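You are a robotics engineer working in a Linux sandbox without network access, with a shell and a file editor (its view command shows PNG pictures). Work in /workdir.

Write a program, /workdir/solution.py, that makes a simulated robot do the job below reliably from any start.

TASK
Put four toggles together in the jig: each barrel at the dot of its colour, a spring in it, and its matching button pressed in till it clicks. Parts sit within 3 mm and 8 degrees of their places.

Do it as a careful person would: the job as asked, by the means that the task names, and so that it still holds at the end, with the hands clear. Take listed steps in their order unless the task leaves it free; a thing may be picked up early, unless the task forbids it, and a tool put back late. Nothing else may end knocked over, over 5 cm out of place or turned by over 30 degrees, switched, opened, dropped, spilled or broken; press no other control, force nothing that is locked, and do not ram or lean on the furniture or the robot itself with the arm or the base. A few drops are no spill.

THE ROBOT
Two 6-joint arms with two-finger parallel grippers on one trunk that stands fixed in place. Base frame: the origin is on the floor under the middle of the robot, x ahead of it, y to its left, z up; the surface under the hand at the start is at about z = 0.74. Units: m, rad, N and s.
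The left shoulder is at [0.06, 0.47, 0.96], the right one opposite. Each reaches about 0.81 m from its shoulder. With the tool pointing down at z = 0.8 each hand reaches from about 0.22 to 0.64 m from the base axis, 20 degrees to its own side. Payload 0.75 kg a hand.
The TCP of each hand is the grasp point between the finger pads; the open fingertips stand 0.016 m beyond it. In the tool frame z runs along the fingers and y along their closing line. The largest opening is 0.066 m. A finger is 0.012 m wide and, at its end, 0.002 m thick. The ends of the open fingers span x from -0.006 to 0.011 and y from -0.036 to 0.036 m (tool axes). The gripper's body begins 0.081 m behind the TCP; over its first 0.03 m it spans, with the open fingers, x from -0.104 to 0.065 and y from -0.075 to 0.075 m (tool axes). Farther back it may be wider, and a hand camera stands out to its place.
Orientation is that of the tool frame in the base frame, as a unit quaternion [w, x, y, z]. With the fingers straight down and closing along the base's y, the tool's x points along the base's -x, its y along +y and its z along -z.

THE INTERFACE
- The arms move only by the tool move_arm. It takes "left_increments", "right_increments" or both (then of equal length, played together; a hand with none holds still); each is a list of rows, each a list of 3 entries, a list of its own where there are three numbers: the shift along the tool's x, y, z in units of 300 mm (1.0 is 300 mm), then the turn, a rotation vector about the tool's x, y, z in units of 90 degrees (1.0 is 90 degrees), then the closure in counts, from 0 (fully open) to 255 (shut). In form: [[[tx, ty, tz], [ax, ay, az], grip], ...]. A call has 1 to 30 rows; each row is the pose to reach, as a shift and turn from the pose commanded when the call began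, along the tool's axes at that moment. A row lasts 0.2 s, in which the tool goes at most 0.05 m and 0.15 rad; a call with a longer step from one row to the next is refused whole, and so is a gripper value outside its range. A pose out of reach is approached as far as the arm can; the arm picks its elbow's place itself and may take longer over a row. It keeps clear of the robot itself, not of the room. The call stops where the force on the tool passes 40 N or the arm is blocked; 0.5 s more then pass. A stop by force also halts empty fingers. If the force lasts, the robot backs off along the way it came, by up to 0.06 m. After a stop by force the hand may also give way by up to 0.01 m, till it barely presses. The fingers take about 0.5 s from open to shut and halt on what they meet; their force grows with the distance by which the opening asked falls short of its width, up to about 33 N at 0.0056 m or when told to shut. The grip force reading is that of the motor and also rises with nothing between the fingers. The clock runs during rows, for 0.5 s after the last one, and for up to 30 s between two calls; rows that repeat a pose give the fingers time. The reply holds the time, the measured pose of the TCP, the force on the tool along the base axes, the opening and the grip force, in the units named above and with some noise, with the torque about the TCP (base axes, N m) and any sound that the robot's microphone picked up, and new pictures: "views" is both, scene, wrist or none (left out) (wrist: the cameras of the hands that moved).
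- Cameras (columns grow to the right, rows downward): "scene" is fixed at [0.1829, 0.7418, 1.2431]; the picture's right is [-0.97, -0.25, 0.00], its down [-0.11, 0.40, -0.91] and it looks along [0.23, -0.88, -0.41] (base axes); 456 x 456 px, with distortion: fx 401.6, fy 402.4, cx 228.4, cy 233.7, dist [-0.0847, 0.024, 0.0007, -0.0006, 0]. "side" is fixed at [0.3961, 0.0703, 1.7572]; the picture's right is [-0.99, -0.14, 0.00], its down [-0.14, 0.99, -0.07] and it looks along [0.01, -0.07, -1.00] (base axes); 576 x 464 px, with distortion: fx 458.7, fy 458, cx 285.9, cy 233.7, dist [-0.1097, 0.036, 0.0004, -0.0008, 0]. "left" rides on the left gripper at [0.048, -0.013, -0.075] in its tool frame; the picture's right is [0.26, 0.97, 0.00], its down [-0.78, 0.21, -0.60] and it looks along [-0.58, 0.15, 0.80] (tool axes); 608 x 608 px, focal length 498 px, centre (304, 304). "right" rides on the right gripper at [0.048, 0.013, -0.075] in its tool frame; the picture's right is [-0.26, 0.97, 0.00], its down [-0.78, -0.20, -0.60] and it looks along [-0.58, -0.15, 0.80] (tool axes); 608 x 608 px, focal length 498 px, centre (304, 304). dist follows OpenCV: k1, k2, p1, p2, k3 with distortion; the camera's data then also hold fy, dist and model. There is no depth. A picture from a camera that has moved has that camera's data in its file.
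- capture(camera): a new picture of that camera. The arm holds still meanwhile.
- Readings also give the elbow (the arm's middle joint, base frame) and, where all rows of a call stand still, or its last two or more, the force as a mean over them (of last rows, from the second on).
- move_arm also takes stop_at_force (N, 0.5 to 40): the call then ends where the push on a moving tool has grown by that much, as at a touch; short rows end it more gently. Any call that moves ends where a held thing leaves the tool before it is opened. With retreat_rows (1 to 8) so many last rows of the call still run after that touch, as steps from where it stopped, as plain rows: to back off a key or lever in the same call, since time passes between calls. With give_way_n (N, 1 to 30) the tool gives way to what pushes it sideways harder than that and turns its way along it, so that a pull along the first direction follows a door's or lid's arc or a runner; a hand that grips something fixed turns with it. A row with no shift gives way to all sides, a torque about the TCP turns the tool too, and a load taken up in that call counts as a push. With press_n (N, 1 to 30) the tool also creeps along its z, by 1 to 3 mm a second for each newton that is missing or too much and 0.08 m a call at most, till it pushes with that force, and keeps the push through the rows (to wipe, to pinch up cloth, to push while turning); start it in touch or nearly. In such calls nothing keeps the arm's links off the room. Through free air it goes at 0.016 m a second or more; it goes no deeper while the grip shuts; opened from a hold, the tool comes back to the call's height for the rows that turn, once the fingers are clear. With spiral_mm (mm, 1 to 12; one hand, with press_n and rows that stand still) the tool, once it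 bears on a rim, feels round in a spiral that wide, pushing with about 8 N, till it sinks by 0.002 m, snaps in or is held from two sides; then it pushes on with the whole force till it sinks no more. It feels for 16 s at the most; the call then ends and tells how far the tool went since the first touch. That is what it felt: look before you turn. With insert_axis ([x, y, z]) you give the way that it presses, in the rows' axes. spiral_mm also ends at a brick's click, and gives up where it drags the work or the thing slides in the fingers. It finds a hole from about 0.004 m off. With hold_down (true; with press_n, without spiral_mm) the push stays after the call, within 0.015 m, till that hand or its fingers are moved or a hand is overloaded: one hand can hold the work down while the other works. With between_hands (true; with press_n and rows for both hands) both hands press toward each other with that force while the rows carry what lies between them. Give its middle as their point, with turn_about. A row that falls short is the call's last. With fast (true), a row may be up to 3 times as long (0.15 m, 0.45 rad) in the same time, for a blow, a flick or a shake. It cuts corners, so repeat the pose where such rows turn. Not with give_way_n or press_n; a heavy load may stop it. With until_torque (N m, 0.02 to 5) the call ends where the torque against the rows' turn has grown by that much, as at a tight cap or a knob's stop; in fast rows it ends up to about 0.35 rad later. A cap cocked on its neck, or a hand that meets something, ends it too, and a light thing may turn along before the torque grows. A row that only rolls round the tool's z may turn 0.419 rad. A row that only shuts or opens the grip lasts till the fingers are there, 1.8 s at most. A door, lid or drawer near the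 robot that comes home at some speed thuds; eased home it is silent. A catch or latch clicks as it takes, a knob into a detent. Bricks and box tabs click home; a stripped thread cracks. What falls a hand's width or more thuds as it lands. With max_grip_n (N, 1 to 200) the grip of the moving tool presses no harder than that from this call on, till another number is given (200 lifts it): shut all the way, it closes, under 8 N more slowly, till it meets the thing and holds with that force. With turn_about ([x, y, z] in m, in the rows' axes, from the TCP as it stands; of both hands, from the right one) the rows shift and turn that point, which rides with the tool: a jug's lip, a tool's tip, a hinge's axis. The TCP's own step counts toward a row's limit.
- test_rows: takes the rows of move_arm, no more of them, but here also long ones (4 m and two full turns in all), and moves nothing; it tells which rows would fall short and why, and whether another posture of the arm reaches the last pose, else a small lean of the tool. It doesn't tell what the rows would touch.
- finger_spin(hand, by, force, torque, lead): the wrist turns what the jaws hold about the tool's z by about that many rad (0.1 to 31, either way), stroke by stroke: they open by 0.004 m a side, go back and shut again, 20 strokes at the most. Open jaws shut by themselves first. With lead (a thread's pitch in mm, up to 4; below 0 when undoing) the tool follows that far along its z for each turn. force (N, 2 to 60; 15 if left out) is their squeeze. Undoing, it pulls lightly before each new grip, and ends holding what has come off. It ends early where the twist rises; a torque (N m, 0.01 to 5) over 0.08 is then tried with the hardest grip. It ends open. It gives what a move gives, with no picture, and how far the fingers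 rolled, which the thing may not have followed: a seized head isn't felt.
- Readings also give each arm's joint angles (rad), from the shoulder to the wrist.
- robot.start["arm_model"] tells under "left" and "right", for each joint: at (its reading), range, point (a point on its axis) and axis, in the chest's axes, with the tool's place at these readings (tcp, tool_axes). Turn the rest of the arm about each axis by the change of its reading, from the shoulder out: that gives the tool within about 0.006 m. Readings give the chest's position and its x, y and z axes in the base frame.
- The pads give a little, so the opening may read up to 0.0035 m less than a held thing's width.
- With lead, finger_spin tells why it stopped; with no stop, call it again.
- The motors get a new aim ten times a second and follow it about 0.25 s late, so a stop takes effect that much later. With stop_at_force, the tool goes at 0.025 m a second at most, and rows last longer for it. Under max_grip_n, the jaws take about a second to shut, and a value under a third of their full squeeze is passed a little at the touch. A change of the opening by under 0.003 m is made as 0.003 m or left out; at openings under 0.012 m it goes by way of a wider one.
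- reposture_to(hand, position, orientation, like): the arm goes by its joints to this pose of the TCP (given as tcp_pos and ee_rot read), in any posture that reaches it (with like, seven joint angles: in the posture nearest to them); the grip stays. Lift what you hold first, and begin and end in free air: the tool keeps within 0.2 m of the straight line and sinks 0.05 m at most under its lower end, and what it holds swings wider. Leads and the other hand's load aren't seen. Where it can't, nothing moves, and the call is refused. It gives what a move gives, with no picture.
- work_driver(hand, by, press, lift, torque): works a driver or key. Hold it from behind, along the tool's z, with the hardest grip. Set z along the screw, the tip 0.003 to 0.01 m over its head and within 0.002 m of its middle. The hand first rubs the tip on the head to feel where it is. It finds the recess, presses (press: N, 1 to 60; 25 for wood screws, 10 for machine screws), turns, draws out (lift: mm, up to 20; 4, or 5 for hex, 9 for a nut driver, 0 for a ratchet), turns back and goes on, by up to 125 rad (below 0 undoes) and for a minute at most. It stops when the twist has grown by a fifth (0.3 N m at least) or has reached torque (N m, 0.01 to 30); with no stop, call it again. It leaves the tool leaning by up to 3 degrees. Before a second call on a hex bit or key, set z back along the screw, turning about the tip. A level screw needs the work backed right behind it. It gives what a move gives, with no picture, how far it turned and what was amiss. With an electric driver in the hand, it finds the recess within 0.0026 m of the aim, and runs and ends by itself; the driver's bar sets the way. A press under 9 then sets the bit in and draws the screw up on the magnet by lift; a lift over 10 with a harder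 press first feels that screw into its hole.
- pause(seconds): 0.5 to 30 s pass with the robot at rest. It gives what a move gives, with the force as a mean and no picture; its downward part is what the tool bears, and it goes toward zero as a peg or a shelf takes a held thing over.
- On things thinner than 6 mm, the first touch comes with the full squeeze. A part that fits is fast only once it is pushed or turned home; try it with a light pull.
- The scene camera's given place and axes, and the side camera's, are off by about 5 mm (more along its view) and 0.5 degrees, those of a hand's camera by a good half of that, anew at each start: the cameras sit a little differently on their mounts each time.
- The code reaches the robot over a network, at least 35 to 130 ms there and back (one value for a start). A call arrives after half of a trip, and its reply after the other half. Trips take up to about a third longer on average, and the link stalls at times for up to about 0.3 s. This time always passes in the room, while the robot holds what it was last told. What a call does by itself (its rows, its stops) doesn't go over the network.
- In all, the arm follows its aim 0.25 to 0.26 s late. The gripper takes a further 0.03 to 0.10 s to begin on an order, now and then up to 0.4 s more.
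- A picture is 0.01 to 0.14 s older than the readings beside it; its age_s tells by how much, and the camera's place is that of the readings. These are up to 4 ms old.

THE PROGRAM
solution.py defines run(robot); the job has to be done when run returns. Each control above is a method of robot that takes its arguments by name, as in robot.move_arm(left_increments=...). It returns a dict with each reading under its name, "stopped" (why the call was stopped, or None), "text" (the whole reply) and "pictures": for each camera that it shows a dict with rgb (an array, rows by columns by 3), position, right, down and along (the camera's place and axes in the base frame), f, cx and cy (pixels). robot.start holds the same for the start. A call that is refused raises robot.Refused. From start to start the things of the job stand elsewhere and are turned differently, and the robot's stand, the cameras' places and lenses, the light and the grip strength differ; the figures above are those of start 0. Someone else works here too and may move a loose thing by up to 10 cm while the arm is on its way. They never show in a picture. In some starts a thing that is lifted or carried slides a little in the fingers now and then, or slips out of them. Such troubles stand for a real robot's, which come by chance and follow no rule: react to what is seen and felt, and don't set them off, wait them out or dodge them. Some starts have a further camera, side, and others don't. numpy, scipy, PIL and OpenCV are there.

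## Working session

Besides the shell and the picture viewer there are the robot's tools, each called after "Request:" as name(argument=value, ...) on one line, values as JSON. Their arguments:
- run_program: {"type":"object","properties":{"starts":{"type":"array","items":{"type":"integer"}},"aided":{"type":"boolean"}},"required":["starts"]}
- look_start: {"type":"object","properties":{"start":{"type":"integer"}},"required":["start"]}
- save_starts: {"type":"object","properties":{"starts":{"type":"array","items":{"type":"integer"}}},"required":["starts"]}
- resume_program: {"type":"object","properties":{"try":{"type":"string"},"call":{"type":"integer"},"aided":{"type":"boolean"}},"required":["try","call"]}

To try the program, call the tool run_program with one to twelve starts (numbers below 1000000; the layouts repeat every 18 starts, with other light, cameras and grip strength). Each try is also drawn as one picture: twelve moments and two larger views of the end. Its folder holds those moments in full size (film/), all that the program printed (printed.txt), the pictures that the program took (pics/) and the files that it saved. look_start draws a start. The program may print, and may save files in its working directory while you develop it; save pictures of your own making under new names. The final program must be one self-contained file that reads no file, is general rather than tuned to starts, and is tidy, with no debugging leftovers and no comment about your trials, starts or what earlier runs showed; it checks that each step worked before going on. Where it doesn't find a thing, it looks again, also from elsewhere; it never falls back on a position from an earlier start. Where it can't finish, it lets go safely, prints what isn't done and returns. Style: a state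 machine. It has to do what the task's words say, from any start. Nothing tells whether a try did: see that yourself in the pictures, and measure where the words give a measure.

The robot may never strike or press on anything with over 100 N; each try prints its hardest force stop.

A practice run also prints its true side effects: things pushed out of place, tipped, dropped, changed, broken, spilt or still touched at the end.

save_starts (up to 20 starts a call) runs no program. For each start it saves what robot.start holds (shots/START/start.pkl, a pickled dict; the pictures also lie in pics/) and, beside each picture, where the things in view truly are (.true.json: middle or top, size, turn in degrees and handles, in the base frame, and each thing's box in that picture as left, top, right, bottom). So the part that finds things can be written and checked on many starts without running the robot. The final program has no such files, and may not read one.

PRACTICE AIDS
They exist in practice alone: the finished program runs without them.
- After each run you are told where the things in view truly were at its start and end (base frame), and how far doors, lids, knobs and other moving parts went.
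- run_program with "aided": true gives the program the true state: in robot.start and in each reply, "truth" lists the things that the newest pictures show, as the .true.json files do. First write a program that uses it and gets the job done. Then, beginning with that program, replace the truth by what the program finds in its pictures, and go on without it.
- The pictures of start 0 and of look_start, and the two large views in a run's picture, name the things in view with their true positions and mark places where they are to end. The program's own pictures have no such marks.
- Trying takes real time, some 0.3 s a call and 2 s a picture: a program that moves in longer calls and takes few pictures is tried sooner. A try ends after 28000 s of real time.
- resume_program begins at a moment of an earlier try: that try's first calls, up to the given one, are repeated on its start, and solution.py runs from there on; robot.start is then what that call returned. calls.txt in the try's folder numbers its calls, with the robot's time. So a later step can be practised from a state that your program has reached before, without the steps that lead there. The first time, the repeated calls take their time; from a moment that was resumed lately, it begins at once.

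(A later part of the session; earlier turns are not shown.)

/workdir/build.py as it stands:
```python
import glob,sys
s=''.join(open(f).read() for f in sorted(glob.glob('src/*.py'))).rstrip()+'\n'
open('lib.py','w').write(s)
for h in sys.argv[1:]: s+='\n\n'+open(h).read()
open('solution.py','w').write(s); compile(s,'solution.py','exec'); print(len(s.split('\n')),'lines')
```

Request:
run_program(starts=[2002,2011,2012,2013,2014,2015], aided=true)

```text
start 2002: the program ran to its end; ended at 1038 s after 517 calls; force stops 0; side effects: none; picture: runs/026_start2002/film.png
truly, at the start (base frame, m): red toggle barrel middle [0.387, 0.147, 0.757], turned -52.0 degrees; toggle spring middle [0.349, 0.054, 0.753], turned -57.0 degrees; yellow toggle barrel middle [0.382, 0.203, 0.757], turned -62.0 degrees; toggle spring middle [0.368, 0.023, 0.753], turned -57.0 degrees; green toggle barrel middle [0.465, 0.119, 0.757], turned -119.0 degrees; toggle spring middle [0.388, -0.007, 0.753], turned -57.0 degrees; blue toggle barrel middle [0.302, 0.173, 0.757], turned -114.0 degrees; toggle spring middle [0.407, -0.037, 0.753], turned -57.0 degrees; red toggle button middle [0.409, -0.195, 0.759], turned -99.0 degrees; yellow toggle button middle [0.464, -0.155, 0.759], turned -99.0 degrees; green toggle button middle [0.416, -0.148, 0.759], turned -99.0 degrees; blue toggle button middle [0.457, -0.202, 0.759], turned -99.0 degrees; button holder middle [0.436, -0.175, 0.745], turned -99.0 degrees; spring holder middle [0.378, 0.008, 0.744], turned -57.0 degrees; white cord reel middle [0.468, 0.37, 0.761], turned -90.0 degrees; strap buckle middle [0.36, -0.282, 0.746], turned -82.0 degrees
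truly, at the end (base frame, m): red toggle barrel middle [0.537, 0.069, 0.765], turned 90.0 degrees; yellow toggle barrel middle [0.538, 0.016, 0.765], turned 90.0 degrees; green toggle barrel middle [0.538, -0.035, 0.765], turned 90.0 degrees; toggle spring middle [0.538, -0.035, 0.759], turned -72.0 degrees; blue toggle barrel middle [0.538, -0.088, 0.765], turned -90.0 degrees; red toggle button middle [0.537, 0.069, 0.782], turned 89.0 degrees; yellow toggle button middle [0.538, 0.016, 0.782], turned -90.0 degrees; green toggle button middle [0.538, -0.035, 0.782], turned -90.0 degrees; blue toggle button middle [0.538, -0.088, 0.782], turned -89.0 degrees; sample case middle [0.43, -0.51, 0.75], turned -90.0 degrees; white cord reel middle [0.468, 0.37, 0.761], turned -90.0 degrees; half-round ring middle [0.43, -0.338, 0.745], turned -105.0 degrees; strap buckle middle [0.36, -0.282, 0.746], turned -82.0 degrees; orange cord reel middle [0.529, 0.37, 0.761], turned -90.0 degrees; folded green shorts middle [0.546, 0.613, 0.763], turned -89.0 degrees; reel holder middle [0.56, 0.45, 0.762], turned 0.0 degrees
real 717 cpu 94 MB 347 ba0:survey | ba2:set_down | bu0:set_down | bu1:set_down | All four toggles are put together.

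start 2011: the program ran to its end; ended at 724 s after 386 calls; force stops 0; side effects: none; picture: runs/026_start2011/film.png
truly, at the start (base frame, m): red toggle barrel middle [0.481, 0.008, 0.757], turned -113.0 degrees; toggle spring middle [0.404, -0.099, 0.753], turned -93.0 degrees; yellow toggle barrel middle [0.36, -0.022, 0.757], turned 172.0 degrees; toggle spring middle [0.402, -0.135, 0.753], turned -93.0 degrees; green toggle barrel middle [0.543, 0.007, 0.757], turned -71.0 degrees; toggle spring middle [0.4, -0.171, 0.753], turned -93.0 degrees; blue toggle barrel middle [0.318, -0.119, 0.757], turned 140.0 degrees; toggle spring middle [0.398, -0.207, 0.753], turned -93.0 degrees; red toggle button middle [0.35, -0.351, 0.759], turned -77.0 degrees; yellow toggle button middle [0.386, -0.294, 0.759], turned -77.0 degrees; green toggle button middle [0.339, -0.305, 0.759], turned -77.0 degrees; blue toggle button middle [0.397, -0.341, 0.759], turned -77.0 degrees; button holder middle [0.368, -0.323, 0.745], turned -77.0 degrees; strap buckle middle [0.36, -0.432, 0.746], turned -82.0 degrees; oval cord lock middle [0.5, -0.432, 0.746], turned -160.0 degrees; half-round ring middle [0.43, -0.488, 0.745], turned -105.0 degrees
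truly, at the end (base frame, m): red toggle barrel middle [0.537, -0.082, 0.765], turned -90.0 degrees; yellow toggle barrel middle [0.538, -0.134, 0.765], turned 90.0 degrees; green toggle barrel middle [0.539, -0.186, 0.765], turned -90.0 degrees; blue toggle barrel middle [0.539, -0.238, 0.765], turned 91.0 degrees; red toggle button middle [0.537, -0.082, 0.782], turned -89.0 degrees; yellow toggle button middle [0.538, -0.134, 0.782], turned -90.0 degrees; green toggle button middle [0.539, -0.186, 0.782], turned -89.0 degrees; blue toggle button middle [0.539, -0.238, 0.782], turned -89.0 degrees; strap buckle middle [0.36, -0.432, 0.746], turned -82.0 degrees; half-round ring middle [0.43, -0.488, 0.745], turned -105.0 degrees; button holder middle [0.368, -0.322, 0.745], turned -77.0 degrees; oval cord lock middle [0.5, -0.432, 0.746], turned -160.0 degrees; sample case middle [0.43, -0.66, 0.75], turned -90.0 degrees; folded green shorts middle [0.546, 0.463, 0.763], turned -89.0 degrees; folded green shorts middle [0.533, 0.453, 0.747], turned -91.0 degrees; strap slider middle [0.57, -0.488, 0.745], turned -10.0 degrees
real 552 cpu 44 MB 314 All four toggles are put together.

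start 2012: the program ran to its end; ended at 867 s after 440 calls; force stops 0; side effects: none; picture: runs/026_start2012/film.png
truly, at the start (base frame, m): red toggle barrel middle [0.477, 0.202, 0.757], turned -103.0 degrees; toggle spring middle [0.279, 0.097, 0.753], turned -102.0 degrees; yellow toggle barrel middle [0.22, 0.209, 0.757], turned 90.0 degrees; toggle spring middle [0.272, 0.062, 0.753], turned -102.0 degrees; green toggle barrel middle [0.316, 0.175, 0.757], turned -82.0 degrees; toggle spring middle [0.264, 0.027, 0.753], turned -102.0 degrees; blue toggle barrel middle [0.275, 0.215, 0.757], turned 8.0 degrees; toggle spring middle [0.257, -0.008, 0.753], turned -102.0 degrees; red toggle button middle [0.289, -0.124, 0.759], turned -113.0 degrees; yellow toggle button middle [0.352, -0.099, 0.759], turned -113.0 degrees; green toggle button middle [0.308, -0.08, 0.759], turned -113.0 degrees; blue toggle button middle [0.334, -0.143, 0.759], turned -113.0 degrees; orange cord reel middle [0.429, 0.42, 0.761], turned -90.0 degrees; red cord reel middle [0.491, 0.42, 0.761], turned -90.0 degrees; white cord reel middle [0.368, 0.42, 0.761], turned -90.0 degrees; black cord reel middle [0.552, 0.42, 0.761], turned -90.0 degrees
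truly, at the end (base frame, m): red toggle barrel middle [0.439, 0.117, 0.765], turned -90.0 degrees; yellow toggle barrel middle [0.438, 0.065, 0.765], turned -90.0 degrees; green toggle barrel middle [0.438, 0.014, 0.765], turned -90.0 degrees; blue toggle barrel middle [0.438, -0.037, 0.765], turned -90.0 degrees; toggle spring middle [0.437, -0.037, 0.759], turned -135.0 degrees; red toggle button middle [0.439, 0.117, 0.782], turned -91.0 degrees; yellow toggle button middle [0.438, 0.065, 0.782], turned -91.0 degrees; green toggle button middle [0.438, 0.014, 0.782], turned -90.0 degrees; blue toggle button middle [0.438, -0.037, 0.782], turned -90.0 degrees; sample case middle [0.33, -0.46, 0.75], turned -90.0 degrees; white cord reel middle [0.368, 0.42, 0.761], turned -90.0 degrees; orange cord reel middle [0.429, 0.42, 0.761], turned -90.0 degrees; reel holder middle [0.46, 0.5, 0.762], turned 0.0 degrees; sample case lid middle [0.502, -0.46, 0.764], turned -90.0 degrees; red cord reel middle [0.491, 0.42, 0.761], turned -90.0 degrees; folded green shorts middle [0.447, 0.663, 0.763], turned -89.0 degrees
real 612 cpu 64 MB 312 All four toggles are put together.

start 2013: the program ran to its end; ended at 941 s after 478 calls; force stops 0; side effects: none; picture: runs/026_start2013/film.png
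truly, at the start (base frame, m): red toggle barrel middle [0.496, 0.19, 0.757], turned 166.0 degrees; toggle spring middle [0.33, 0.052, 0.753], turned -95.0 degrees; yellow toggle barrel middle [0.256, 0.161, 0.757], turned -28.0 degrees; toggle spring middle [0.326, 0.016, 0.753], turned -95.0 degrees; green toggle barrel middle [0.263, 0.103, 0.757], turned -70.0 degrees; toggle spring middle [0.323, -0.02, 0.753], turned -95.0 degrees; blue toggle barrel middle [0.343, 0.169, 0.757], turned -152.0 degrees; toggle spring middle [0.32, -0.056, 0.753], turned -95.0 degrees; red toggle button middle [0.368, -0.198, 0.759], turned -101.0 degrees; yellow toggle button middle [0.424, -0.16, 0.759], turned -101.0 degrees; green toggle button middle [0.377, -0.151, 0.759], turned -101.0 degrees; blue toggle button middle [0.415, -0.207, 0.759], turned -101.0 degrees; button holder middle [0.396, -0.179, 0.745], turned -101.0 degrees; spring holder middle [0.325, -0.002, 0.744], turned -95.0 degrees; oval cord lock middle [0.4, -0.282, 0.746], turned -160.0 degrees; strap buckle middle [0.26, -0.282, 0.746], turned -82.0 degrees
truly, at the end (base frame, m): red toggle barrel middle [0.438, 0.067, 0.765], turned -89.0 degrees; toggle spring middle [0.439, -0.036, 0.759], turned -81.0 degrees; yellow toggle barrel middle [0.438, 0.017, 0.765], turned 90.0 degrees; toggle spring middle [0.437, 0.017, 0.759], turned -140.0 degrees; green toggle barrel middle [0.438, -0.036, 0.765], turned 90.0 degrees; toggle spring middle [0.439, -0.087, 0.759], turned -47.0 degrees; blue toggle barrel middle [0.438, -0.087, 0.765], turned 90.0 degrees; toggle spring middle [0.438, 0.067, 0.759], turned -132.0 degrees; red toggle button middle [0.438, 0.067, 0.782], turned 93.0 degrees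; yellow toggle button middle [0.438, 0.017, 0.782], turned -91.0 degrees; green toggle button middle [0.438, -0.036, 0.782], turned -90.0 degrees; blue toggle button middle [0.438, -0.087, 0.782], turned -90.0 degrees; sample case middle [0.33, -0.51, 0.75], turned -90.0 degrees; white cord reel middle [0.368, 0.37, 0.761], turned -90.0 degrees; folded green shorts middle [0.446, 0.613, 0.763], turned -89.0 degrees; orange cord reel middle [0.429, 0.37, 0.761], turned -90.0 degrees
real 649 cpu 76 MB 332 ba2:survey | All four toggles are put together.

start 2014: the program ran to its end; ended at 877 s after 437 calls; force stops 0; side effects: none; picture: runs/026_start2014/film.png
truly, at the start (base frame, m): red toggle barrel middle [0.283, 0.127, 0.757], turned 9.0 degrees; toggle spring middle [0.323, 0.066, 0.753], turned -96.0 degrees; yellow toggle barrel middle [0.227, 0.161, 0.757], turned -27.0 degrees; toggle spring middle [0.319, 0.031, 0.753], turned -96.0 degrees; green toggle barrel middle [0.332, 0.171, 0.757], turned -69.0 degrees; toggle spring middle [0.315, -0.005, 0.753], turned -96.0 degrees; blue toggle barrel middle [0.337, 0.124, 0.757], turned -71.0 degrees; toggle spring middle [0.311, -0.041, 0.753], turned -96.0 degrees; red toggle button middle [0.238, -0.2, 0.759], turned -76.0 degrees; yellow toggle button middle [0.273, -0.142, 0.759], turned -76.0 degrees; green toggle button middle [0.226, -0.154, 0.759], turned -76.0 degrees; blue toggle button middle [0.285, -0.189, 0.759], turned -76.0 degrees; orange cord reel middle [0.429, 0.37, 0.761], turned -90.0 degrees; white cord reel middle [0.368, 0.37, 0.761], turned -90.0 degrees; button holder middle [0.255, -0.171, 0.745], turned -76.0 degrees; red cord reel middle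 [0.491, 0.37, 0.761], turned -90.0 degrees
truly, at the end (base frame, m): red toggle barrel middle [0.438, 0.067, 0.765], turned 90.0 degrees; yellow toggle barrel middle [0.439, 0.015, 0.765], turned 90.0 degrees; green toggle barrel middle [0.438, -0.036, 0.765], turned 90.0 degrees; toggle spring middle [0.439, -0.035, 0.759], turned -73.0 degrees; blue toggle barrel middle [0.438, -0.088, 0.765], turned -90.0 degrees; red toggle button middle [0.438, 0.067, 0.782], turned 89.0 degrees; yellow toggle button middle [0.439, 0.015, 0.782], turned -90.0 degrees; green toggle button middle [0.438, -0.036, 0.782], turned 90.0 degrees; blue toggle button middle [0.438, -0.088, 0.782], turned -90.0 degrees; sample case middle [0.33, -0.51, 0.75], turned -90.0 degrees; white cord reel middle [0.368, 0.37, 0.761], turned -90.0 degrees; orange cord reel middle [0.429, 0.37, 0.761], turned -90.0 degrees; reel holder middle [0.46, 0.45, 0.762], turned 0.0 degrees; folded green shorts middle [0.447, 0.613, 0.763], turned -89.0 degrees; sample case lid middle [0.502, -0.51, 0.764], turned -90.0 degrees; half-round ring middle [0.33, -0.338, 0.745], turned -105.0 degrees
real 583 cpu 50 MB 303 bu0:set_down | All four toggles are put together.

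start 2015: the program ran to its end; ended at 708 s after 381 calls; force stops 0; side effects: none; picture: runs/026_start2015/film.png
truly, at the start (base frame, m): red toggle barrel middle [0.519, 0.089, 0.757], turned -2.0 degrees; toggle spring middle [0.315, -0.092, 0.753], turned -102.0 degrees; yellow toggle barrel middle [0.308, 0.079, 0.757], turned -81.0 degrees; toggle spring middle [0.308, -0.127, 0.753], turned -102.0 degrees; green toggle barrel middle [0.384, -0.007, 0.757], turned -111.0 degrees; toggle spring middle [0.3, -0.162, 0.753], turned -102.0 degrees; blue toggle barrel middle [0.339, 0.015, 0.757], turned -129.0 degrees; toggle spring middle [0.293, -0.197, 0.753], turned -102.0 degrees; red toggle button middle [0.395, -0.3, 0.759], turned -109.0 degrees; yellow toggle button middle [0.456, -0.271, 0.759], turned -109.0 degrees; green toggle button middle [0.411, -0.255, 0.759], turned -109.0 degrees; blue toggle button middle [0.44, -0.316, 0.759], turned -109.0 degrees; spring holder middle [0.304, -0.144, 0.744], turned -102.0 degrees; button holder middle [0.425, -0.286, 0.745], turned -109.0 degrees; strap buckle middle [0.31, -0.382, 0.746], turned -82.0 degrees; oval cord lock middle [0.45, -0.382, 0.746], turned -160.0 degrees
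truly, at the end (base frame, m): red toggle barrel middle [0.488, -0.032, 0.765], turned -89.0 degrees; yellow toggle barrel middle [0.488, -0.085, 0.765], turned -90.0 degrees; green toggle barrel middle [0.488, -0.136, 0.765], turned -90.0 degrees; blue toggle barrel middle [0.488, -0.189, 0.765], turned 90.0 degrees; red toggle button middle [0.488, -0.032, 0.782], turned -89.0 degrees; yellow toggle button middle [0.488, -0.085, 0.782], turned -90.0 degrees; green toggle button middle [0.488, -0.136, 0.782], turned -90.0 degrees; blue toggle button middle [0.488, -0.189, 0.782], turned -90.0 degrees; half-round ring middle [0.38, -0.438, 0.745], turned -105.0 degrees; strap buckle middle [0.31, -0.382, 0.746], turned -82.0 degrees; sample case middle [0.38, -0.61, 0.75], turned -90.0 degrees; folded green shorts middle [0.497, 0.513, 0.763], turned -89.0 degrees; folded green shorts middle [0.483, 0.503, 0.747], turned -91.0 degrees; oval cord lock middle [0.45, -0.382, 0.746], turned -160.0 degrees; strap slider middle [0.52, -0.438, 0.745], turned -10.0 degrees; white cord reel middle [0.418, 0.27, 0.761], turned -90.0 degrees
real 526 cpu 46 MB 297 All four toggles are put together.
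```

```bash
cd /workdir && python3 build.py && cp solution.py baseline1.py
```

```text
1855 lines
```

Request:
run_program(starts=[1000,1001,1002,1003,1004,1005])

```text
start 1000: the program ran to its end; ended at 964 s after 475 calls; force stops 0; side effects: none; picture: runs/027_start1000/film.png
truly, at the start (base frame, m): red toggle barrel middle [0.528, 0.116, 0.757], turned -17.0 degrees; toggle spring middle [0.421, 0.014, 0.753], turned -80.0 degrees; yellow toggle barrel middle [0.436, 0.124, 0.757], turned 132.0 degrees; toggle spring middle [0.427, -0.022, 0.753], turned -80.0 degrees; green toggle barrel middle [0.363, 0.046, 0.757], turned -112.0 degrees; toggle spring middle [0.433, -0.057, 0.753], turned -80.0 degrees; blue toggle barrel middle [0.351, 0.113, 0.757], turned -131.0 degrees; toggle spring middle [0.439, -0.093, 0.753], turned -80.0 degrees; red toggle button middle [0.377, -0.244, 0.759], turned -80.0 degrees; yellow toggle button middle [0.416, -0.188, 0.759], turned -80.0 degrees; green toggle button middle [0.369, -0.196, 0.759], turned -80.0 degrees; blue toggle button middle [0.424, -0.236, 0.759], turned -80.0 degrees; button holder middle [0.396, -0.216, 0.745], turned -80.0 degrees; spring holder middle [0.43, -0.039, 0.744], turned -80.0 degrees; strap buckle middle [0.36, -0.332, 0.746], turned -82.0 degrees; white cord reel middle [0.468, 0.32, 0.761], turned -90.0 degrees
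truly, at the end (base frame, m): red toggle barrel middle [0.537, 0.019, 0.765], turned 90.0 degrees; yellow toggle barrel middle [0.539, -0.034, 0.765], turned 90.0 degrees; green toggle barrel middle [0.538, -0.086, 0.765], turned -90.0 degrees; blue toggle barrel middle [0.539, -0.138, 0.765], turned -89.0 degrees; red toggle button middle [0.537, 0.019, 0.782], turned 89.0 degrees; yellow toggle button middle [0.539, -0.034, 0.782], turned -90.0 degrees; green toggle button middle [0.538, -0.086, 0.782], turned -90.0 degrees; blue toggle button middle [0.539, -0.138, 0.782], turned -89.0 degrees; sample case middle [0.43, -0.56, 0.75], turned -90.0 degrees; half-round ring middle [0.43, -0.388, 0.745], turned -105.0 degrees; strap buckle middle [0.36, -0.332, 0.746], turned -82.0 degrees; folded green shorts middle [0.547, 0.563, 0.763], turned -89.0 degrees; white cord reel middle [0.468, 0.32, 0.761], turned -90.0 degrees; folded green shorts middle [0.533, 0.553, 0.747], turned -91.0 degrees; oval cord lock middle [0.5, -0.332, 0.746], turned -160.0 degrees; reel holder middle [0.56, 0.4, 0.762], turned 0.0 degrees
All four toggles are put together.

start 1001: the program ran to its end; ended at 941 s after 471 calls; force stops 0; side effects: none; picture: runs/027_start1001/film.png
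truly, at the start (base frame, m): red toggle barrel middle [0.388, 0.123, 0.757], turned -175.0 degrees; toggle spring middle [0.325, -0.003, 0.753], turned -72.0 degrees; yellow toggle barrel middle [0.265, 0.141, 0.757], turned 109.0 degrees; toggle spring middle [0.336, -0.037, 0.753], turned -72.0 degrees; green toggle barrel middle [0.474, 0.125, 0.757], turned -48.0 degrees; toggle spring middle [0.347, -0.072, 0.753], turned -72.0 degrees; blue toggle barrel middle [0.299, 0.076, 0.757], turned -83.0 degrees; toggle spring middle [0.358, -0.106, 0.753], turned -72.0 degrees; red toggle button middle [0.337, -0.233, 0.759], turned -94.0 degrees; yellow toggle button middle [0.388, -0.189, 0.759], turned -94.0 degrees; green toggle button middle [0.34, -0.185, 0.759], turned -94.0 degrees; blue toggle button middle [0.385, -0.237, 0.759], turned -94.0 degrees; button holder middle [0.362, -0.211, 0.745], turned -94.0 degrees; spring holder middle [0.341, -0.055, 0.744], turned -72.0 degrees; strap buckle middle [0.31, -0.332, 0.746], turned -82.0 degrees; white cord reel middle [0.418, 0.32, 0.761], turned -90.0 degrees
truly, at the end (base frame, m): red toggle barrel middle [0.488, 0.019, 0.765], turned -89.0 degrees; toggle spring middle [0.489, -0.085, 0.759], turned -59.0 degrees; yellow toggle barrel middle [0.489, -0.034, 0.765], turned 90.0 degrees; toggle spring middle [0.489, -0.034, 0.759], turned 13.0 degrees; green toggle barrel middle [0.488, -0.085, 0.765], turned 90.0 degrees; toggle spring middle [0.489, -0.137, 0.759], turned -44.0 degrees; blue toggle barrel middle [0.488, -0.137, 0.765], turned -90.0 degrees; toggle spring middle [0.487, 0.018, 0.759], turned -103.0 degrees; red toggle button middle [0.488, 0.019, 0.782], turned 93.0 degrees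; yellow toggle button middle [0.489, -0.034, 0.782], turned -90.0 degrees; green toggle button middle [0.488, -0.085, 0.782], turned -90.0 degrees; blue toggle button middle [0.488, -0.137, 0.782], turned -90.0 degrees; sample case middle [0.38, -0.56, 0.75], turned -90.0 degrees; half-round ring middle [0.38, -0.388, 0.745], turned -105.0 degrees; folded green shorts middle [0.496, 0.563, 0.763], turned -89.0 degrees; strap buckle middle [0.31, -0.332, 0.746], turned -82.0 degrees
All four toggles are put together.

start 1002: the program ran to its end; ended at 730 s after 401 calls; force stops 0; side effects: none; picture: runs/027_start1002/film.png
truly, at the start (base frame, m): red toggle barrel middle [0.415, 0.071, 0.757], turned 75.0 degrees; toggle spring middle [0.289, -0.035, 0.753], turned -85.0 degrees; yellow toggle barrel middle [0.314, 0.048, 0.757], turned -84.0 degrees; toggle spring middle [0.293, -0.071, 0.753], turned -85.0 degrees; green toggle barrel middle [0.402, -0.002, 0.757], turned -98.0 degrees; toggle spring middle [0.296, -0.107, 0.753], turned -85.0 degrees; blue toggle barrel middle [0.26, 0.086, 0.757], turned 48.0 degrees; toggle spring middle [0.3, -0.143, 0.753], turned -85.0 degrees; red toggle button middle [0.345, -0.287, 0.759], turned -82.0 degrees; yellow toggle button middle [0.386, -0.233, 0.759], turned -82.0 degrees; green toggle button middle [0.338, -0.239, 0.759], turned -82.0 degrees; blue toggle button middle [0.392, -0.28, 0.759], turned -82.0 degrees; button holder middle [0.365, -0.26, 0.745], turned -82.0 degrees; oval cord lock middle [0.45, -0.382, 0.746], turned -160.0 degrees; strap buckle middle [0.31, -0.382, 0.746], turned -82.0 degrees; half-round ring middle [0.38, -0.438, 0.745], turned -105.0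 degrees
truly, at the end (base frame, m): red toggle barrel middle [0.487, -0.033, 0.765], turned 90.0 degrees; toggle spring middle [0.488, -0.188, 0.759], turned -41.0 degrees; yellow toggle barrel middle [0.488, -0.084, 0.765], turned -90.0 degrees; toggle spring middle [0.489, -0.135, 0.759], turned -46.0 degrees; green toggle barrel middle [0.488, -0.136, 0.765], turned -90.0 degrees; toggle spring middle [0.488, -0.084, 0.759], turned -45.0 degrees; blue toggle barrel middle [0.489, -0.187, 0.765], turned -90.0 degrees; red toggle button middle [0.487, -0.033, 0.782], turned 89.0 degrees; yellow toggle button middle [0.488, -0.084, 0.782], turned -90.0 degrees; green toggle button middle [0.488, -0.136, 0.782], turned -90.0 degrees; blue toggle button middle [0.489, -0.187, 0.782], turned -90.0 degrees; half-round ring middle [0.38, -0.438, 0.745], turned -105.0 degrees; sample case middle [0.38, -0.61, 0.75], turned -90.0 degrees; strap buckle middle [0.31, -0.382, 0.746], turned -82.0 degrees; folded green shorts middle [0.483, 0.503, 0.747], turned -91.0 degrees; oval cord lock middle [0.45, -0.382, 0.746], turned -160.0 degrees
All four toggles are put together.

start 1003: the program ran to its end; ended at 707 s after 394 calls; force stops 0; side effects: none; picture: runs/027_start1003/film.png
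truly, at the start (base frame, m): red toggle barrel middle [0.481, 0.008, 0.757], turned -113.0 degrees; toggle spring middle [0.404, -0.099, 0.753], turned -93.0 degrees; yellow toggle barrel middle [0.36, -0.022, 0.757], turned 172.0 degrees; toggle spring middle [0.402, -0.135, 0.753], turned -93.0 degrees; green toggle barrel middle [0.543, 0.007, 0.757], turned -71.0 degrees; toggle spring middle [0.4, -0.171, 0.753], turned -93.0 degrees; blue toggle barrel middle [0.318, -0.12, 0.757], turned 140.0 degrees; toggle spring middle [0.398, -0.207, 0.753], turned -93.0 degrees; red toggle button middle [0.35, -0.351, 0.759], turned -77.0 degrees; yellow toggle button middle [0.386, -0.294, 0.759], turned -77.0 degrees; green toggle button middle [0.339, -0.305, 0.759], turned -77.0 degrees; blue toggle button middle [0.397, -0.341, 0.759], turned -77.0 degrees; spring holder middle [0.401, -0.153, 0.744], turned -93.0 degrees; white cord reel middle [0.468, 0.22, 0.761], turned -90.0 degrees; strap buckle middle [0.36, -0.432, 0.746], turned -82.0 degrees; half-round ring middle [0.43, -0.488, 0.745], turned -105.0 degrees
truly, at the end (base frame, m): red toggle barrel middle [0.538, -0.083, 0.765], turned -89.0 degrees; yellow toggle barrel middle [0.538, -0.134, 0.765], turned 90.0 degrees; green toggle barrel middle [0.538, -0.186, 0.765], turned -90.0 degrees; blue toggle barrel middle [0.537, -0.239, 0.765], turned 90.0 degrees; red toggle button middle [0.538, -0.083, 0.782], turned 90.0 degrees; yellow toggle button middle [0.538, -0.134, 0.782], turned -90.0 degrees; green toggle button middle [0.538, -0.186, 0.782], turned -90.0 degrees; blue toggle button middle [0.537, -0.239, 0.782], turned -90.0 degrees; strap buckle middle [0.36, -0.432, 0.746],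 turned -82.0 degrees; half-round ring middle [0.43, -0.488, 0.745], turned -105.0 degrees; button holder middle [0.368, -0.321, 0.745], turned -78.0 degrees; oval cord lock middle [0.5, -0.432, 0.746], turned -160.0 degrees; sample case middle [0.43, -0.66, 0.75], turned -90.0 degrees; folded green shorts middle [0.547, 0.463, 0.763], turned -89.0 degrees; folded green shorts middle [0.533, 0.453, 0.747], turned -91.0 degrees; strap slider middle [0.57, -0.488, 0.745], turned -10.0 degrees
All four toggles are put together.

start 1004: the program ran to its end; ended at 938 s after 496 calls; force stops 0; side effects: none; picture: runs/027_start1004/film.png
truly, at the start (base frame, m): red toggle barrel middle [0.477, 0.202, 0.757], turned -103.0 degrees; toggle spring middle [0.279, 0.097, 0.753], turned -102.0 degrees; yellow toggle barrel middle [0.22, 0.209, 0.757], turned 90.0 degrees; toggle spring middle [0.272, 0.062, 0.753], turned -102.0 degrees; green toggle barrel middle [0.316, 0.175, 0.757], turned -82.0 degrees; toggle spring middle [0.264, 0.027, 0.753], turned -102.0 degrees; blue toggle barrel middle [0.275, 0.215, 0.757], turned 8.0 degrees; toggle spring middle [0.257, -0.008, 0.753], turned -102.0 degrees; red toggle button middle [0.289, -0.124, 0.759], turned -113.0 degrees; yellow toggle button middle [0.352, -0.099, 0.759], turned -113.0 degrees; green toggle button middle [0.308, -0.08, 0.759], turned -113.0 degrees; blue toggle button middle [0.334, -0.143, 0.759], turned -113.0 degrees; button holder middle [0.321, -0.111, 0.745], turned -113.0 degrees; spring holder middle [0.268, 0.044, 0.744], turned -102.0 degrees; oval cord lock middle [0.4, -0.232, 0.746], turned -160.0 degrees; strap buckle middle [0.26, -0.232, 0.746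], turned -82.0 degrees
truly, at the end (base frame, m): red toggle barrel middle [0.438, 0.118, 0.765], turned -90.0 degrees; yellow toggle barrel middle [0.439, 0.067, 0.765], turned -90.0 degrees; green toggle barrel middle [0.439, 0.014, 0.765], turned -89.0 degrees; blue toggle barrel middle [0.438, -0.038, 0.765], turned -90.0 degrees; toggle spring middle [0.438, -0.038, 0.759], turned 59.0 degrees; red toggle button middle [0.438, 0.118, 0.782], turned -89.0 degrees; yellow toggle button middle [0.439, 0.067, 0.782], turned -91.0 degrees; green toggle button middle [0.439, 0.014, 0.782], turned -90.0 degrees; blue toggle button middle [0.438, -0.038, 0.782], turned -90.0 degrees; sample case middle [0.33, -0.46, 0.75], turned -90.0 degrees; white cord reel middle [0.368, 0.42, 0.761], turned -90.0 degrees; orange cord reel middle [0.429, 0.42, 0.761], turned -90.0 degrees; reel holder middle [0.46, 0.5, 0.762], turned 0.0 degrees; sample case lid middle [0.502, -0.46, 0.764], turned -90.0 degrees; red cord reel middle [0.491, 0.42, 0.761], turned -90.0 degrees; folded green shorts middle [0.447, 0.663, 0.763], turned -89.0 degrees
All four toggles are put together.

start 1005: the program ran to its end; ended at 747 s after 396 calls; force stops 0; side effects: none; picture: runs/027_start1005/film.png
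truly, at the start (base frame, m): red toggle barrel middle [0.496, 0.19, 0.757], turned 166.0 degrees; toggle spring middle [0.33, 0.052, 0.753], turned -95.0 degrees; yellow toggle barrel middle [0.256, 0.161, 0.757], turned -28.0 degrees; toggle spring middle [0.326, 0.016, 0.753], turned -95.0 degrees; green toggle barrel middle [0.263, 0.103, 0.757], turned -70.0 degrees; toggle spring middle [0.323, -0.02, 0.753], turned -95.0 degrees; blue toggle barrel middle [0.343, 0.169, 0.757], turned -152.0 degrees; toggle spring middle [0.32, -0.056, 0.753], turned -95.0 degrees; red toggle button middle [0.368, -0.198, 0.759], turned -101.0 degrees; yellow toggle button middle [0.424, -0.16, 0.759], turned -101.0 degrees; green toggle button middle [0.377, -0.151, 0.759], turned -101.0 degrees; blue toggle button middle [0.415, -0.207, 0.759], turned -101.0 degrees; spring holder middle [0.325, -0.002, 0.744], turned -95.0 degrees; button holder middle [0.396, -0.179, 0.745], turned -101.0 degrees; strap buckle middle [0.26, -0.282, 0.746], turned -82.0 degrees; oval cord lock middle [0.4, -0.282, 0.746], turned -160.0 degrees
truly, at the end (base frame, m): red toggle barrel middle [0.438, 0.068, 0.765], turned -90.0 degrees; toggle spring middle [0.437, 0.016, 0.759], turned -77.0 degrees; yellow toggle barrel middle [0.438, 0.017, 0.765], turned 90.0 degrees; toggle spring middle [0.437, 0.067, 0.759], turned -132.0 degrees; green toggle barrel middle [0.438, -0.036, 0.765], turned -90.0 degrees; toggle spring middle [0.439, -0.089, 0.759], turned -42.0 degrees; blue toggle barrel middle [0.438, -0.088, 0.765], turned 92.0 degrees; toggle spring middle [0.438, -0.035, 0.759], turned -76.0 degrees; red toggle button middle [0.438, 0.068, 0.782], turned 91.0 degrees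; yellow toggle button middle [0.438, 0.017, 0.782], turned -90.0 degrees; green toggle button middle [0.438, -0.036, 0.782], turned -90.0 degrees; blue toggle button middle [0.438, -0.088, 0.782], turned -88.0 degrees; sample case middle [0.33, -0.51, 0.75], turned -90.0 degrees; white cord reel middle [0.368, 0.37, 0.761], turned -90.0 degrees; orange cord reel middle [0.429, 0.37, 0.761], turned -90.0 degrees; folded green shorts middle [0.446, 0.613, 0.763], turned -89.0 degrees
All four toggles are put together.
```

View /workdir/runs/027_start1003/film.png

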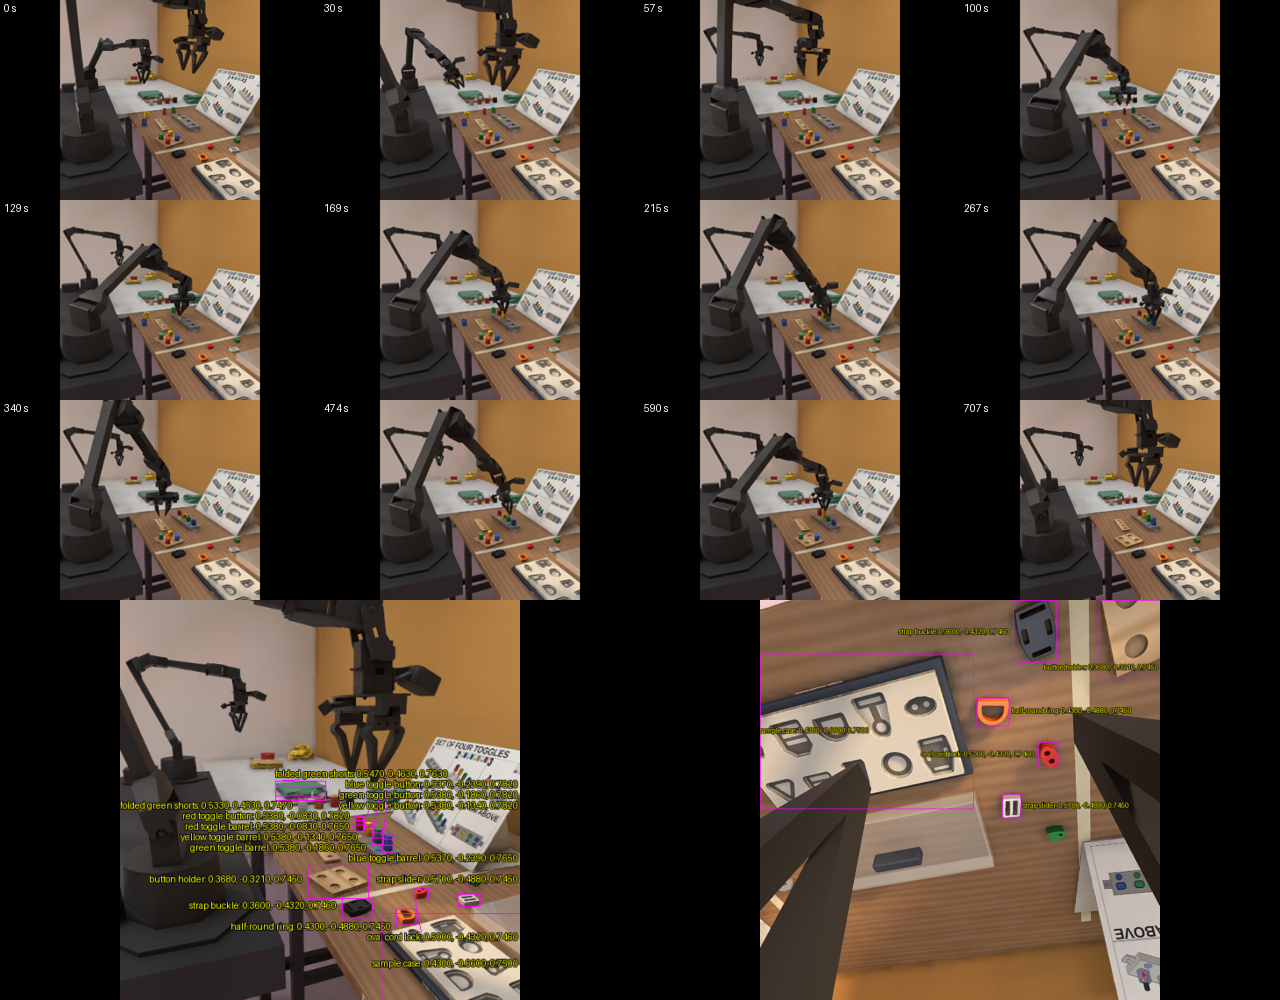

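```bash
cd /workdir && cat src/30_view.py src/40_jig.py
```

```text
# ---------------------------------------------------------------- pictures

WOOD = np.float32([0.3, 0, -0.3])  # the logarithms of the table's colour, less that of its green
EDGE_NOISE = 0.7  # pixels


def finger_corners(width, depth):
    """The corners of both fingers' sections at some depths behind their tips: finger, corner, depth."""
    depth = np.asarray(depth, float)
    inner, outer, z = width / 2 + 0.1 * depth, width / 2 + 2.86 * MM + 0.41 * depth, 0.96 * MM - depth
    rear, front = -4.67 * MM - 0.36 * depth, 4.88 * MM + 0.21 * depth
    one = np.array([[rear, inner, z], [front, inner, z], [front, outer, z], [rear, outer, z]]).transpose(0, 2, 1)
    return np.array([one, one * [1, -1, 1]])


def segment(start, end, count, trim=0.15):
    """Points along an edge, each followed by the edge's direction."""
    start, end = np.asarray(start, float), np.asarray(end, float)
    share = np.linspace(trim, 1 - trim, count)[:, None]
    return np.c_[start + (end - start) * share, np.tile((end - start) / norm(end - start), (count, 1))]


def polygon(corners, counts, trim=0.15):
    return np.vstack([segment(start, end, count, trim)
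                      for start, end, count in zip(corners, np.roll(corners, -1, 0), itertools.cycle(counts))])


def circle(pose, radius, count):
    angle = np.arange(count) * 2 * np.pi / count
    out = np.c_[np.cos(angle), np.sin(angle), 0 * angle]
    return np.c_[apply(pose, out * radius), np.cross([0, 0, 1], out) @ pose[:3, :3].T]


def sample(image, pixels):
    """An image's values at pixels of any shape; zero outside."""
    flat = np.asarray(pixels, np.float32).reshape(-1, 2)
    padded = np.resize(flat, (len(flat) // 256 + 1, 256, 2))
    values = cv2.remap(image, padded, None, cv2.INTER_LINEAR).reshape((-1,) + image.shape[2:])
    return values[:len(flat)].reshape(np.shape(pixels)[:-1] + image.shape[2:])


def paint(mask, pixels, value=1):
    """Fills the convex hull of some pixels."""
    hull = cv2.convexHull((np.clip(pixels, -4000, 4000) * 8).round().astype(np.int32))
    return cv2.fillConvexPoly(mask, hull, value, shift=3)


def disc(radius):
    return cv2.getStructuringElement(cv2.MORPH_ELLIPSE, (2 * int(radius) + 1,) * 2)


def grow(mask, pixels):
    return cv2.dilate(mask, disc(pixels))


def filled(mask, gap):
    """A mask with its narrow gaps closed and its holes filled."""
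    closed = cv2.morphologyEx(mask, cv2.MORPH_CLOSE, disc(gap))
    return cv2.drawContours(closed, cv2.findContours(closed, cv2.RETR_EXTERNAL, cv2.CHAIN_APPROX_SIMPLE)[0], -1, 1, -1)


def patches(view, mask, height):
    """The middle pixel of each patch of a mask, its place at a height, and its size (square metres, face on)."""
    count, _, stats, middles = cv2.connectedComponentsWithStats(mask)
    camera = view.camera
    for middle, area in zip(middles[1:], stats[1:, 4]):
        if area >= 30:
            spot = view.ground(middle, height)
            depth = (spot - place_of(camera)) @ camera[:3, 2]
            if norm(spot - place_of(camera)) < 0.6:
                yield middle, spot, area * (depth / view.focal) ** 2 / norm(view.rays(middle))


class View:
    """A picture of a hand's camera, with the arm's readings at that moment."""

    def __init__(self, arm):
        picture = arm.reply["pictures"][arm.side]
        self.arm, self.joints, self.width = arm, arm.joints, arm.width
        self.rgb, self.focal = np.asarray(picture["rgb"]), picture["f"]
        self.centre = np.array([picture["cx"], picture["cy"]]) - 0.5

    @property
    def hand(self):
        return self.arm.hand_at(self.joints)

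    @property
    def camera(self):
        return self.hand @ self.arm.mount

    def pixels(self, seen, points):
        """Where the points of a thing show, given its pose as seen from the camera."""
        points = apply(seen, points)
        return points[..., :2] / np.maximum(points[..., 2:], 0.005) * self.focal + self.centre

    def rays(self, pixels):
        slopes = (np.asarray(pixels) - self.centre) / self.focal
        return np.concatenate([slopes, np.ones_like(slopes[..., :1])], -1)

    def ground(self, pixels, height):
        """Where the rays through some pixels come down to a height."""
        camera = self.camera
        rays = self.rays(pixels) @ camera[:3, :3].T
        return place_of(camera) + rays * (height - camera[2, 3]) / np.minimum(rays[..., 2:], -0.01)

    def blank(self):
        return np.zeros(self.rgb.shape[:2], np.uint8)

    @property
    @functools.lru_cache(6)
    def smooth(self):
        return cv2.GaussianBlur(self.rgb.astype(np.float32), (0, 0), 0.8) + 4

    @property
    @functools.lru_cache(1)
    def logs(self):
        return np.log(self.smooth) - self.arm.tint * (self.smooth.max(2, keepdims=True) < 250)

    @property
    @functools.lru_cache(6)
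    def ridges(self):
        """How much each pixel looks like the middle of a thin bright wire."""
        lines = cv2.morphologyEx(np.log(self.smooth.min(2) + 12), cv2.MORPH_TOPHAT, disc(4)).clip(0, 0.5)
        return cv2.GaussianBlur(lines, (0, 0), 1) - 0.7 * cv2.GaussianBlur(lines, (0, 0), 5)

    @functools.lru_cache(32)
    def mask(self, material):
        """The pixels that look like a colour of plastic, like wood, like steel wire, or plain."""
        if material == "plain":
            slopes = (norm(np.roll(self.logs, 1, axis) - np.roll(self.logs, -2, axis)) for axis in (0, 1))
            return (sum(slopes) < 0.25).astype(np.uint8)
        r, g, b = cv2.split(self.logs)
        red, blue, least, most = r - g, b - g, np.minimum(np.minimum(r, g), b), np.maximum(np.maximum(r, g), b)
        if material == "steel":
            ridges = cv2.morphologyEx(np.log(np.exp(least) + 16), cv2.MORPH_TOPHAT, disc(5))
            return ((ridges > 0.15) & (most - least < 0.46)).astype(np.uint8)
        mask = {"red": (red > 0.5) & (red + blue > 0.26) & (blue < 0.3),
                "yellow": (blue < -0.5) & (red < np.minimum(-0.05 - 0.55 * blue, 0.6)) & (red > -0.1),
                "green": (red < -0.13) & (red + blue < -0.25) & (blue < 0.1),
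                "blue": (blue > np.where(most < np.log(80), 0.18, 0.28)) & (blue > red + 0.05),
                "wood": (red > 0.1) & (red < 0.6) & (red - blue > 0.3) & (np.abs(red + blue) < 0.3)}[material]
        return (mask & (most > np.log(20))).astype(np.uint8)

    @functools.lru_cache(16)
    def patch_mask(self, material, gap):
        """A material's pixels with the gaps and holes between them, unless these are of another colour."""
        mask = filled(self.mask(material), gap)
        for colour in set(COLOURS) - {material} if material in COLOURS else ():
            mask &= 1 - self.mask(colour)
        return mask

    @functools.lru_cache(16)
    def past_fingers(self, margin=2):
        """The pixels that the fingers leave free."""
        mask = self.blank()
        for finger in finger_corners(self.width, [0, 65 * MM]):
            paint(mask, self.pixels(inverse(self.arm.mount), finger.reshape(-1, 3)))
        return 1 - grow(mask, margin)

    def normals(self, seen, edges):
        pixels = self.pixels(seen, edges[:, :3])
        along = self.pixels(seen, edges[:, :3] + edges[:, 3:] * 1e-4) - pixels
        along /= norm(along)[:, None] + 1e-12
        return pixels, along[:, ::-1] * [1, -1]


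def tint_of(views):
    """How the colour of the wooden table in some views departs from WOOD."""
    logs = np.log(np.vstack([view.rgb[::8, ::8].reshape(-1, 3) for view in views]).astype(np.float32) + 4)
    departs = logs - logs[:, 1:2] - WOOD
    wooden = departs[(np.abs(departs) < 0.2).all(1) & (logs[:, 1] > np.log(60))]
    return np.median(wooden, 0) if len(wooden) else np.zeros(3, np.float32)


@dataclass
class Sight:
    """A view prepared for fitting: poses go through frame into the camera's, free marks the usable pixels."""
    view: View
    frame: np.ndarray
    free: np.ndarray
    wire: bool = False  # whether thin wires are sought, and not edges

    def find_edges(self, pose, edges, reach):
        """Searches across each of a model's edges for the clearest edge in the picture.

        Gives the model's points, the pixels found, the normals, and how many points were in view.
        """
        pixels, normals = self.view.normals(self.frame @ pose, edges)
        steps = np.arange(-reach - 1, reach + 1.01, 0.5)
        line = pixels[:, None] + steps[:, None] * normals[:, None]
        sideways = (normals[:, ::-1] * [1.5, -1.5])[:, None]
        image = self.view.ridges if self.wire else self.view.smooth
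        profile = sum(sample(image, line + side * sideways) for side in (-1, 0, 1)) / 3
        if self.wire:
            contrast = profile[:, 1:-1]
        else:
            contrast = norm((profile[:, 2:] - profile[:, :-2]) / (profile.mean(1, keepdims=True) + 1))
        best = (contrast * np.exp(-0.6 * (steps[1:-1] / reach) ** 2)).argmax(1).clip(1, len(steps) - 4)
        before, peak, after = (contrast[np.arange(len(best)), best + k] for k in (-1, 0, 1))
        finer = (0.5 * (before - after) / np.minimum(before - 2 * peak + after, -1e-6)).clip(-1, 1)
        found = pixels + normals * (steps[best + 1] + 0.5 * finer)[:, None]
        inside = (np.abs(pixels - self.view.centre) < self.view.centre - reach - 2).all(1)
        shown = inside & (sample(self.free, pixels) > 0)
        used = shown & (peak > (0.04 if self.wire else 0.02)) & (sample(self.free, found) > 0)
        return edges[used, :3], found[used], normals[used], shown.sum()


def fit_edges(sights, model, posed, sigma, reaches, start=None, slack=0.9):
    """Lays a model's edges on those of the pictures.

    model gives the edges that show from a pose; posed turns parameters (zero as expected, sigma their
    spread) into the pose. Gives the pose, the share of the edges in view that were met to within slack
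    pixels, and their number.
    """
    x = np.zeros(len(sigma)) if start is None else start
    for reach in reaches:
        matches = [sight.find_edges(posed(x), model(sight.frame @ posed(x)), reach) for sight in sights]
        if sum(len(match[0]) for match in matches) < 8:
            return posed(x), 0.0, 0

        def errors(x):
            pose = posed(x)
            return np.concatenate([((sight.view.pixels(sight.frame @ pose, points) - found) * normals).sum(1)
                                   for sight, (points, found, normals, _) in zip(sights, matches)]) / EDGE_NOISE

        x = robust_solve(errors, x, np.asarray(sigma, float), max(reach / 3, 0.8))
    met = int((np.abs(errors(x)) * EDGE_NOISE < slack).sum())
    return posed(x), met / sum(match[3] for match in matches), met


# ---------------------------------------------------------------- the jig, and calibration on it

JIG_TOP = TABLE + 18 * MM
POCKET_DEPTH = 10 * MM
POCKETS = np.array([[0, (1.5 - k) * 52 * MM, 0] for k in range(4)])
DOTS = POCKETS + [-26 * MM, 0, 0.8 * MM]
DOT_RADIUS = 8.93 * MM
JIG_OUTLINE = np.array([[24, 103.8, 0], [-39.5, 103.8, 0], [-39.5, -103.8, 0], [24, -103.8, 0]]) * MM


def jig_edges():
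    half = np.array([[10.33, 9.35, 0], [5.15, 14.08, 0], [-5.15, 14.08, 0], [-10.33, 9.35, 0]]) * MM
    return np.vstack([polygon(np.vstack([half, -half]) + pocket, (2, 4, 2, 6), 0.25) for pocket in POCKETS]
                     + [circle(move(*dot), DOT_RADIUS, 24) for dot in DOTS]
                     + [polygon(JIG_OUTLINE, (12, 40), 0.04)])


JIG_EDGES = jig_edges()


def dots_in(view):
    """The colour, pixel and place of each coloured patch that is about as large as a dot."""
    free, lens, dots = view.past_fingers(), place_of(view.camera), []
    for colour in COLOURS:
        for pixel, spot, size in patches(view, view.mask(colour) & free, JIG_TOP):
            if 0.6 < size * norm(lens - spot) / (lens - spot)[2] / (np.pi * DOT_RADIUS ** 2) < 1.5:
                dots.append((colour, pixel, spot))
    return dots


def spot_jig(view):
    """The jig's pose and the colours of its dots, if the view shows all four in their row."""
    dots = dots_in(view)
    for row in itertools.product(*([dot for dot in dots if dot[0] == colour] for colour in COLOURS)):
        row = sorted(row, key=lambda dot: -dot[2][1])
        spots = np.array([dot[2] for dot in row])
        along = spots[0] - spots[3]
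        jig = move(*spots.mean(0)) @ turn("z", np.arctan2(-along[0], along[1])) @ move(*-DOTS.mean(0))
        if norm(apply(jig, DOTS) - spots).max() < 10 * MM:
            order = [dot[0] for dot in row]
            if jig_in(view, jig, order) is not None:
                jig[2, 3] = JIG_TOP
                return jig, order
    return None


def jig_in(view, jig, order):
    """The empty jig's pose in a view's camera, or None."""
    expected = inverse(view.camera) @ jig
    pixels = view.pixels(expected, DOTS)
    dots = [(order.index(colour), pixel) for colour, pixel, _ in dots_in(view)]
    pairs = []
    for slot, pixel in dots:
        slip = pixel - pixels[slot]
        near = {k: other for k, other in dots if norm(other - pixels[k] - slip) < 25}
        if norm(slip) < 130 and len(near) > len(pairs):
            pairs = list(near.items())
    if len(pairs) < 2:
        return None
    slots, seen = (np.array(column) for column in zip(*pairs))
    sigma = np.array([0.02, 0.02, 0.01, 0.05, 0.05, 0.05])

    def posed(x):
        return expected @ pose_of(x)

    x = robust_solve(lambda x: (view.pixels(posed(x), DOTS[slots]) - seen).ravel() / 2, np.zeros(6), sigma, 100)
    sight = Sight(view, np.eye(4), view.past_fingers(4))
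    seen, share, count = fit_edges([sight], lambda _: JIG_EDGES, posed, sigma, (9, 7, 5, 3, 2), x)
    return seen if share > 0.6 and count > 100 else None


def pocket_error(view, free, jig, slot):
    """The small move that takes a pocket from where it is thought to be to where a view shows it."""
    edges, pocket = JIG_EDGES[norm(JIG_EDGES[:, :3] - POCKETS[slot]) < 70 * MM], jig @ move(*POCKETS[slot])
    seen, share, count = fit_edges([Sight(view, inverse(view.camera), free)], lambda _: edges,
                                   lambda x: pocket @ pose_of(x) @ move(*-POCKETS[slot]),
                                   [1 * MM] * 3 + [0.15 * DEG] * 3, (9, 6, 4, 2))
    return seen @ inverse(jig) if share > 0.5 and count > 20 else np.eye(4)


def measure_mount(views):
    """The camera's true seat on the hand, from the edges of the open fingers that all the views share."""
    view, mount = View(views[0].arm), views[0].arm.mount
    view.rgb = np.median([other.rgb for other in views], 0).clip(25, 255)
    edges = []
    for corners in finger_corners(FULL_OPENING, [0, 22 * MM, 45 * MM]):
        edges += [segment(corners[0, 0], corners[0, 2], 24, 0.05), segment(corners[0, 0], corners[1, 0], 8, 0.12),
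                  segment(corners[2, 0], corners[2, 1], 14, 0.05)]
    edges = np.vstack(edges)
    shifts = grid(*[np.arange(-9, 10) * MM] * 3)
    pixels = view.pixels(inverse(mount @ move(*shifts.T)), edges[:, :3])
    across = 4 * view.normals(inverse(mount), edges)[1]
    light = cv2.GaussianBlur(view.logs.max(2), (0, 0), 2)
    best = shifts[np.abs(sample(light, pixels + across) - sample(light, pixels - across)).clip(0, 1).sum(1).argmax()]
    seen, share, _ = fit_edges([Sight(view, np.eye(4), view.blank() + 1)], lambda _: edges,
                               lambda x: inverse(mount @ pose_of(x)), [3 * MM] * 3 + [0.3 * DEG] * 3,
                               (8, 5, 3, 2), np.r_[best, 0, 0, 0])
    return inverse(seen) if share > 0.7 else None


def fit_arm(arm, jig, sightings):
    """Sets the arm's joint offsets, base and hand so that the sightings of the jig agree. Gives the misfit."""
    joints = np.array([view.joints for view, _ in sightings])
    spread = np.r_[np.array([3, 0.6, 0.6, 3, 3, 3]) * DEG, 0.03, 0.03, 0.005, [1.5 * MM] * 3, [0.4 * DEG] * 3]

    def misses(x):
        arm.offsets, arm.base, arm.pinch = x[:6], x[6:9], PINCH @ pose_of(x[9:])
        found = arm.hand_at(joints) @ arm.mount @ np.array([seen for _, seen in sightings])
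        return np.array([step_of(pose) for pose in inverse(jig) @ found]) / np.repeat([0.4 * MM, 0.2 * DEG], 3)

    x = least_squares(lambda x: np.r_[misses(x).ravel(), x / spread], np.zeros(15),
                      x_scale=spread, loss="soft_l1", f_scale=2).x
    return 0.4 * MM * np.median(norm(misses(x)[:, :3]))


def jig_between(arms, jigs):
    """The jig's pose that puts both shoulders at their places, given the jig that each arm was calibrated on."""
    left, right = (apply(inverse(jig), arm.shoulder + arm.base) for arm, jig in zip(arms, jigs))
    middle = (arms[0].shoulder + arms[1].shoulder) / 2
    return (move(*middle[:2], JIG_TOP) @ turn("z", np.arctan2(*(left - right)[:2]))
            @ move(*-(left + right)[:2] / 2))


def calibration_postures(arm, jig, count):
    """Postures that look at the jig from well over it and differ as much as possible."""
    yaw, tilt, roll, height, along = grid(range(-20, 101, 15), range(0, 41, 10), (-15, 0, 15),
                                          (0.07, 0.11, 0.15), (-0.03, 0.03)).T
    targets = apply(jig, np.c_[0 * along - 0.01, along, 0 * along])
    hands = arm.facing(targets, height, pointing(-arm.outward * yaw * DEG, tilt * DEG) @ turn("x", roll * DEG))
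    joints = arm.joints_for(hands)
    joints = joints[(arm.strain(joints) < 1) & (apply(inverse(jig) @ hands, HAND_BODY)[..., 0].max(1) < 0.06)]
    chosen = [np.median(joints, 0)]
    for _ in range(count):
        chosen.append(joints[norm(joints[:, None] - chosen).min(1).argmax()])
    return chosen[1:]
```

```bash
cd /workdir && python3 build.py h_log.py
```

```text
1941 lines
```

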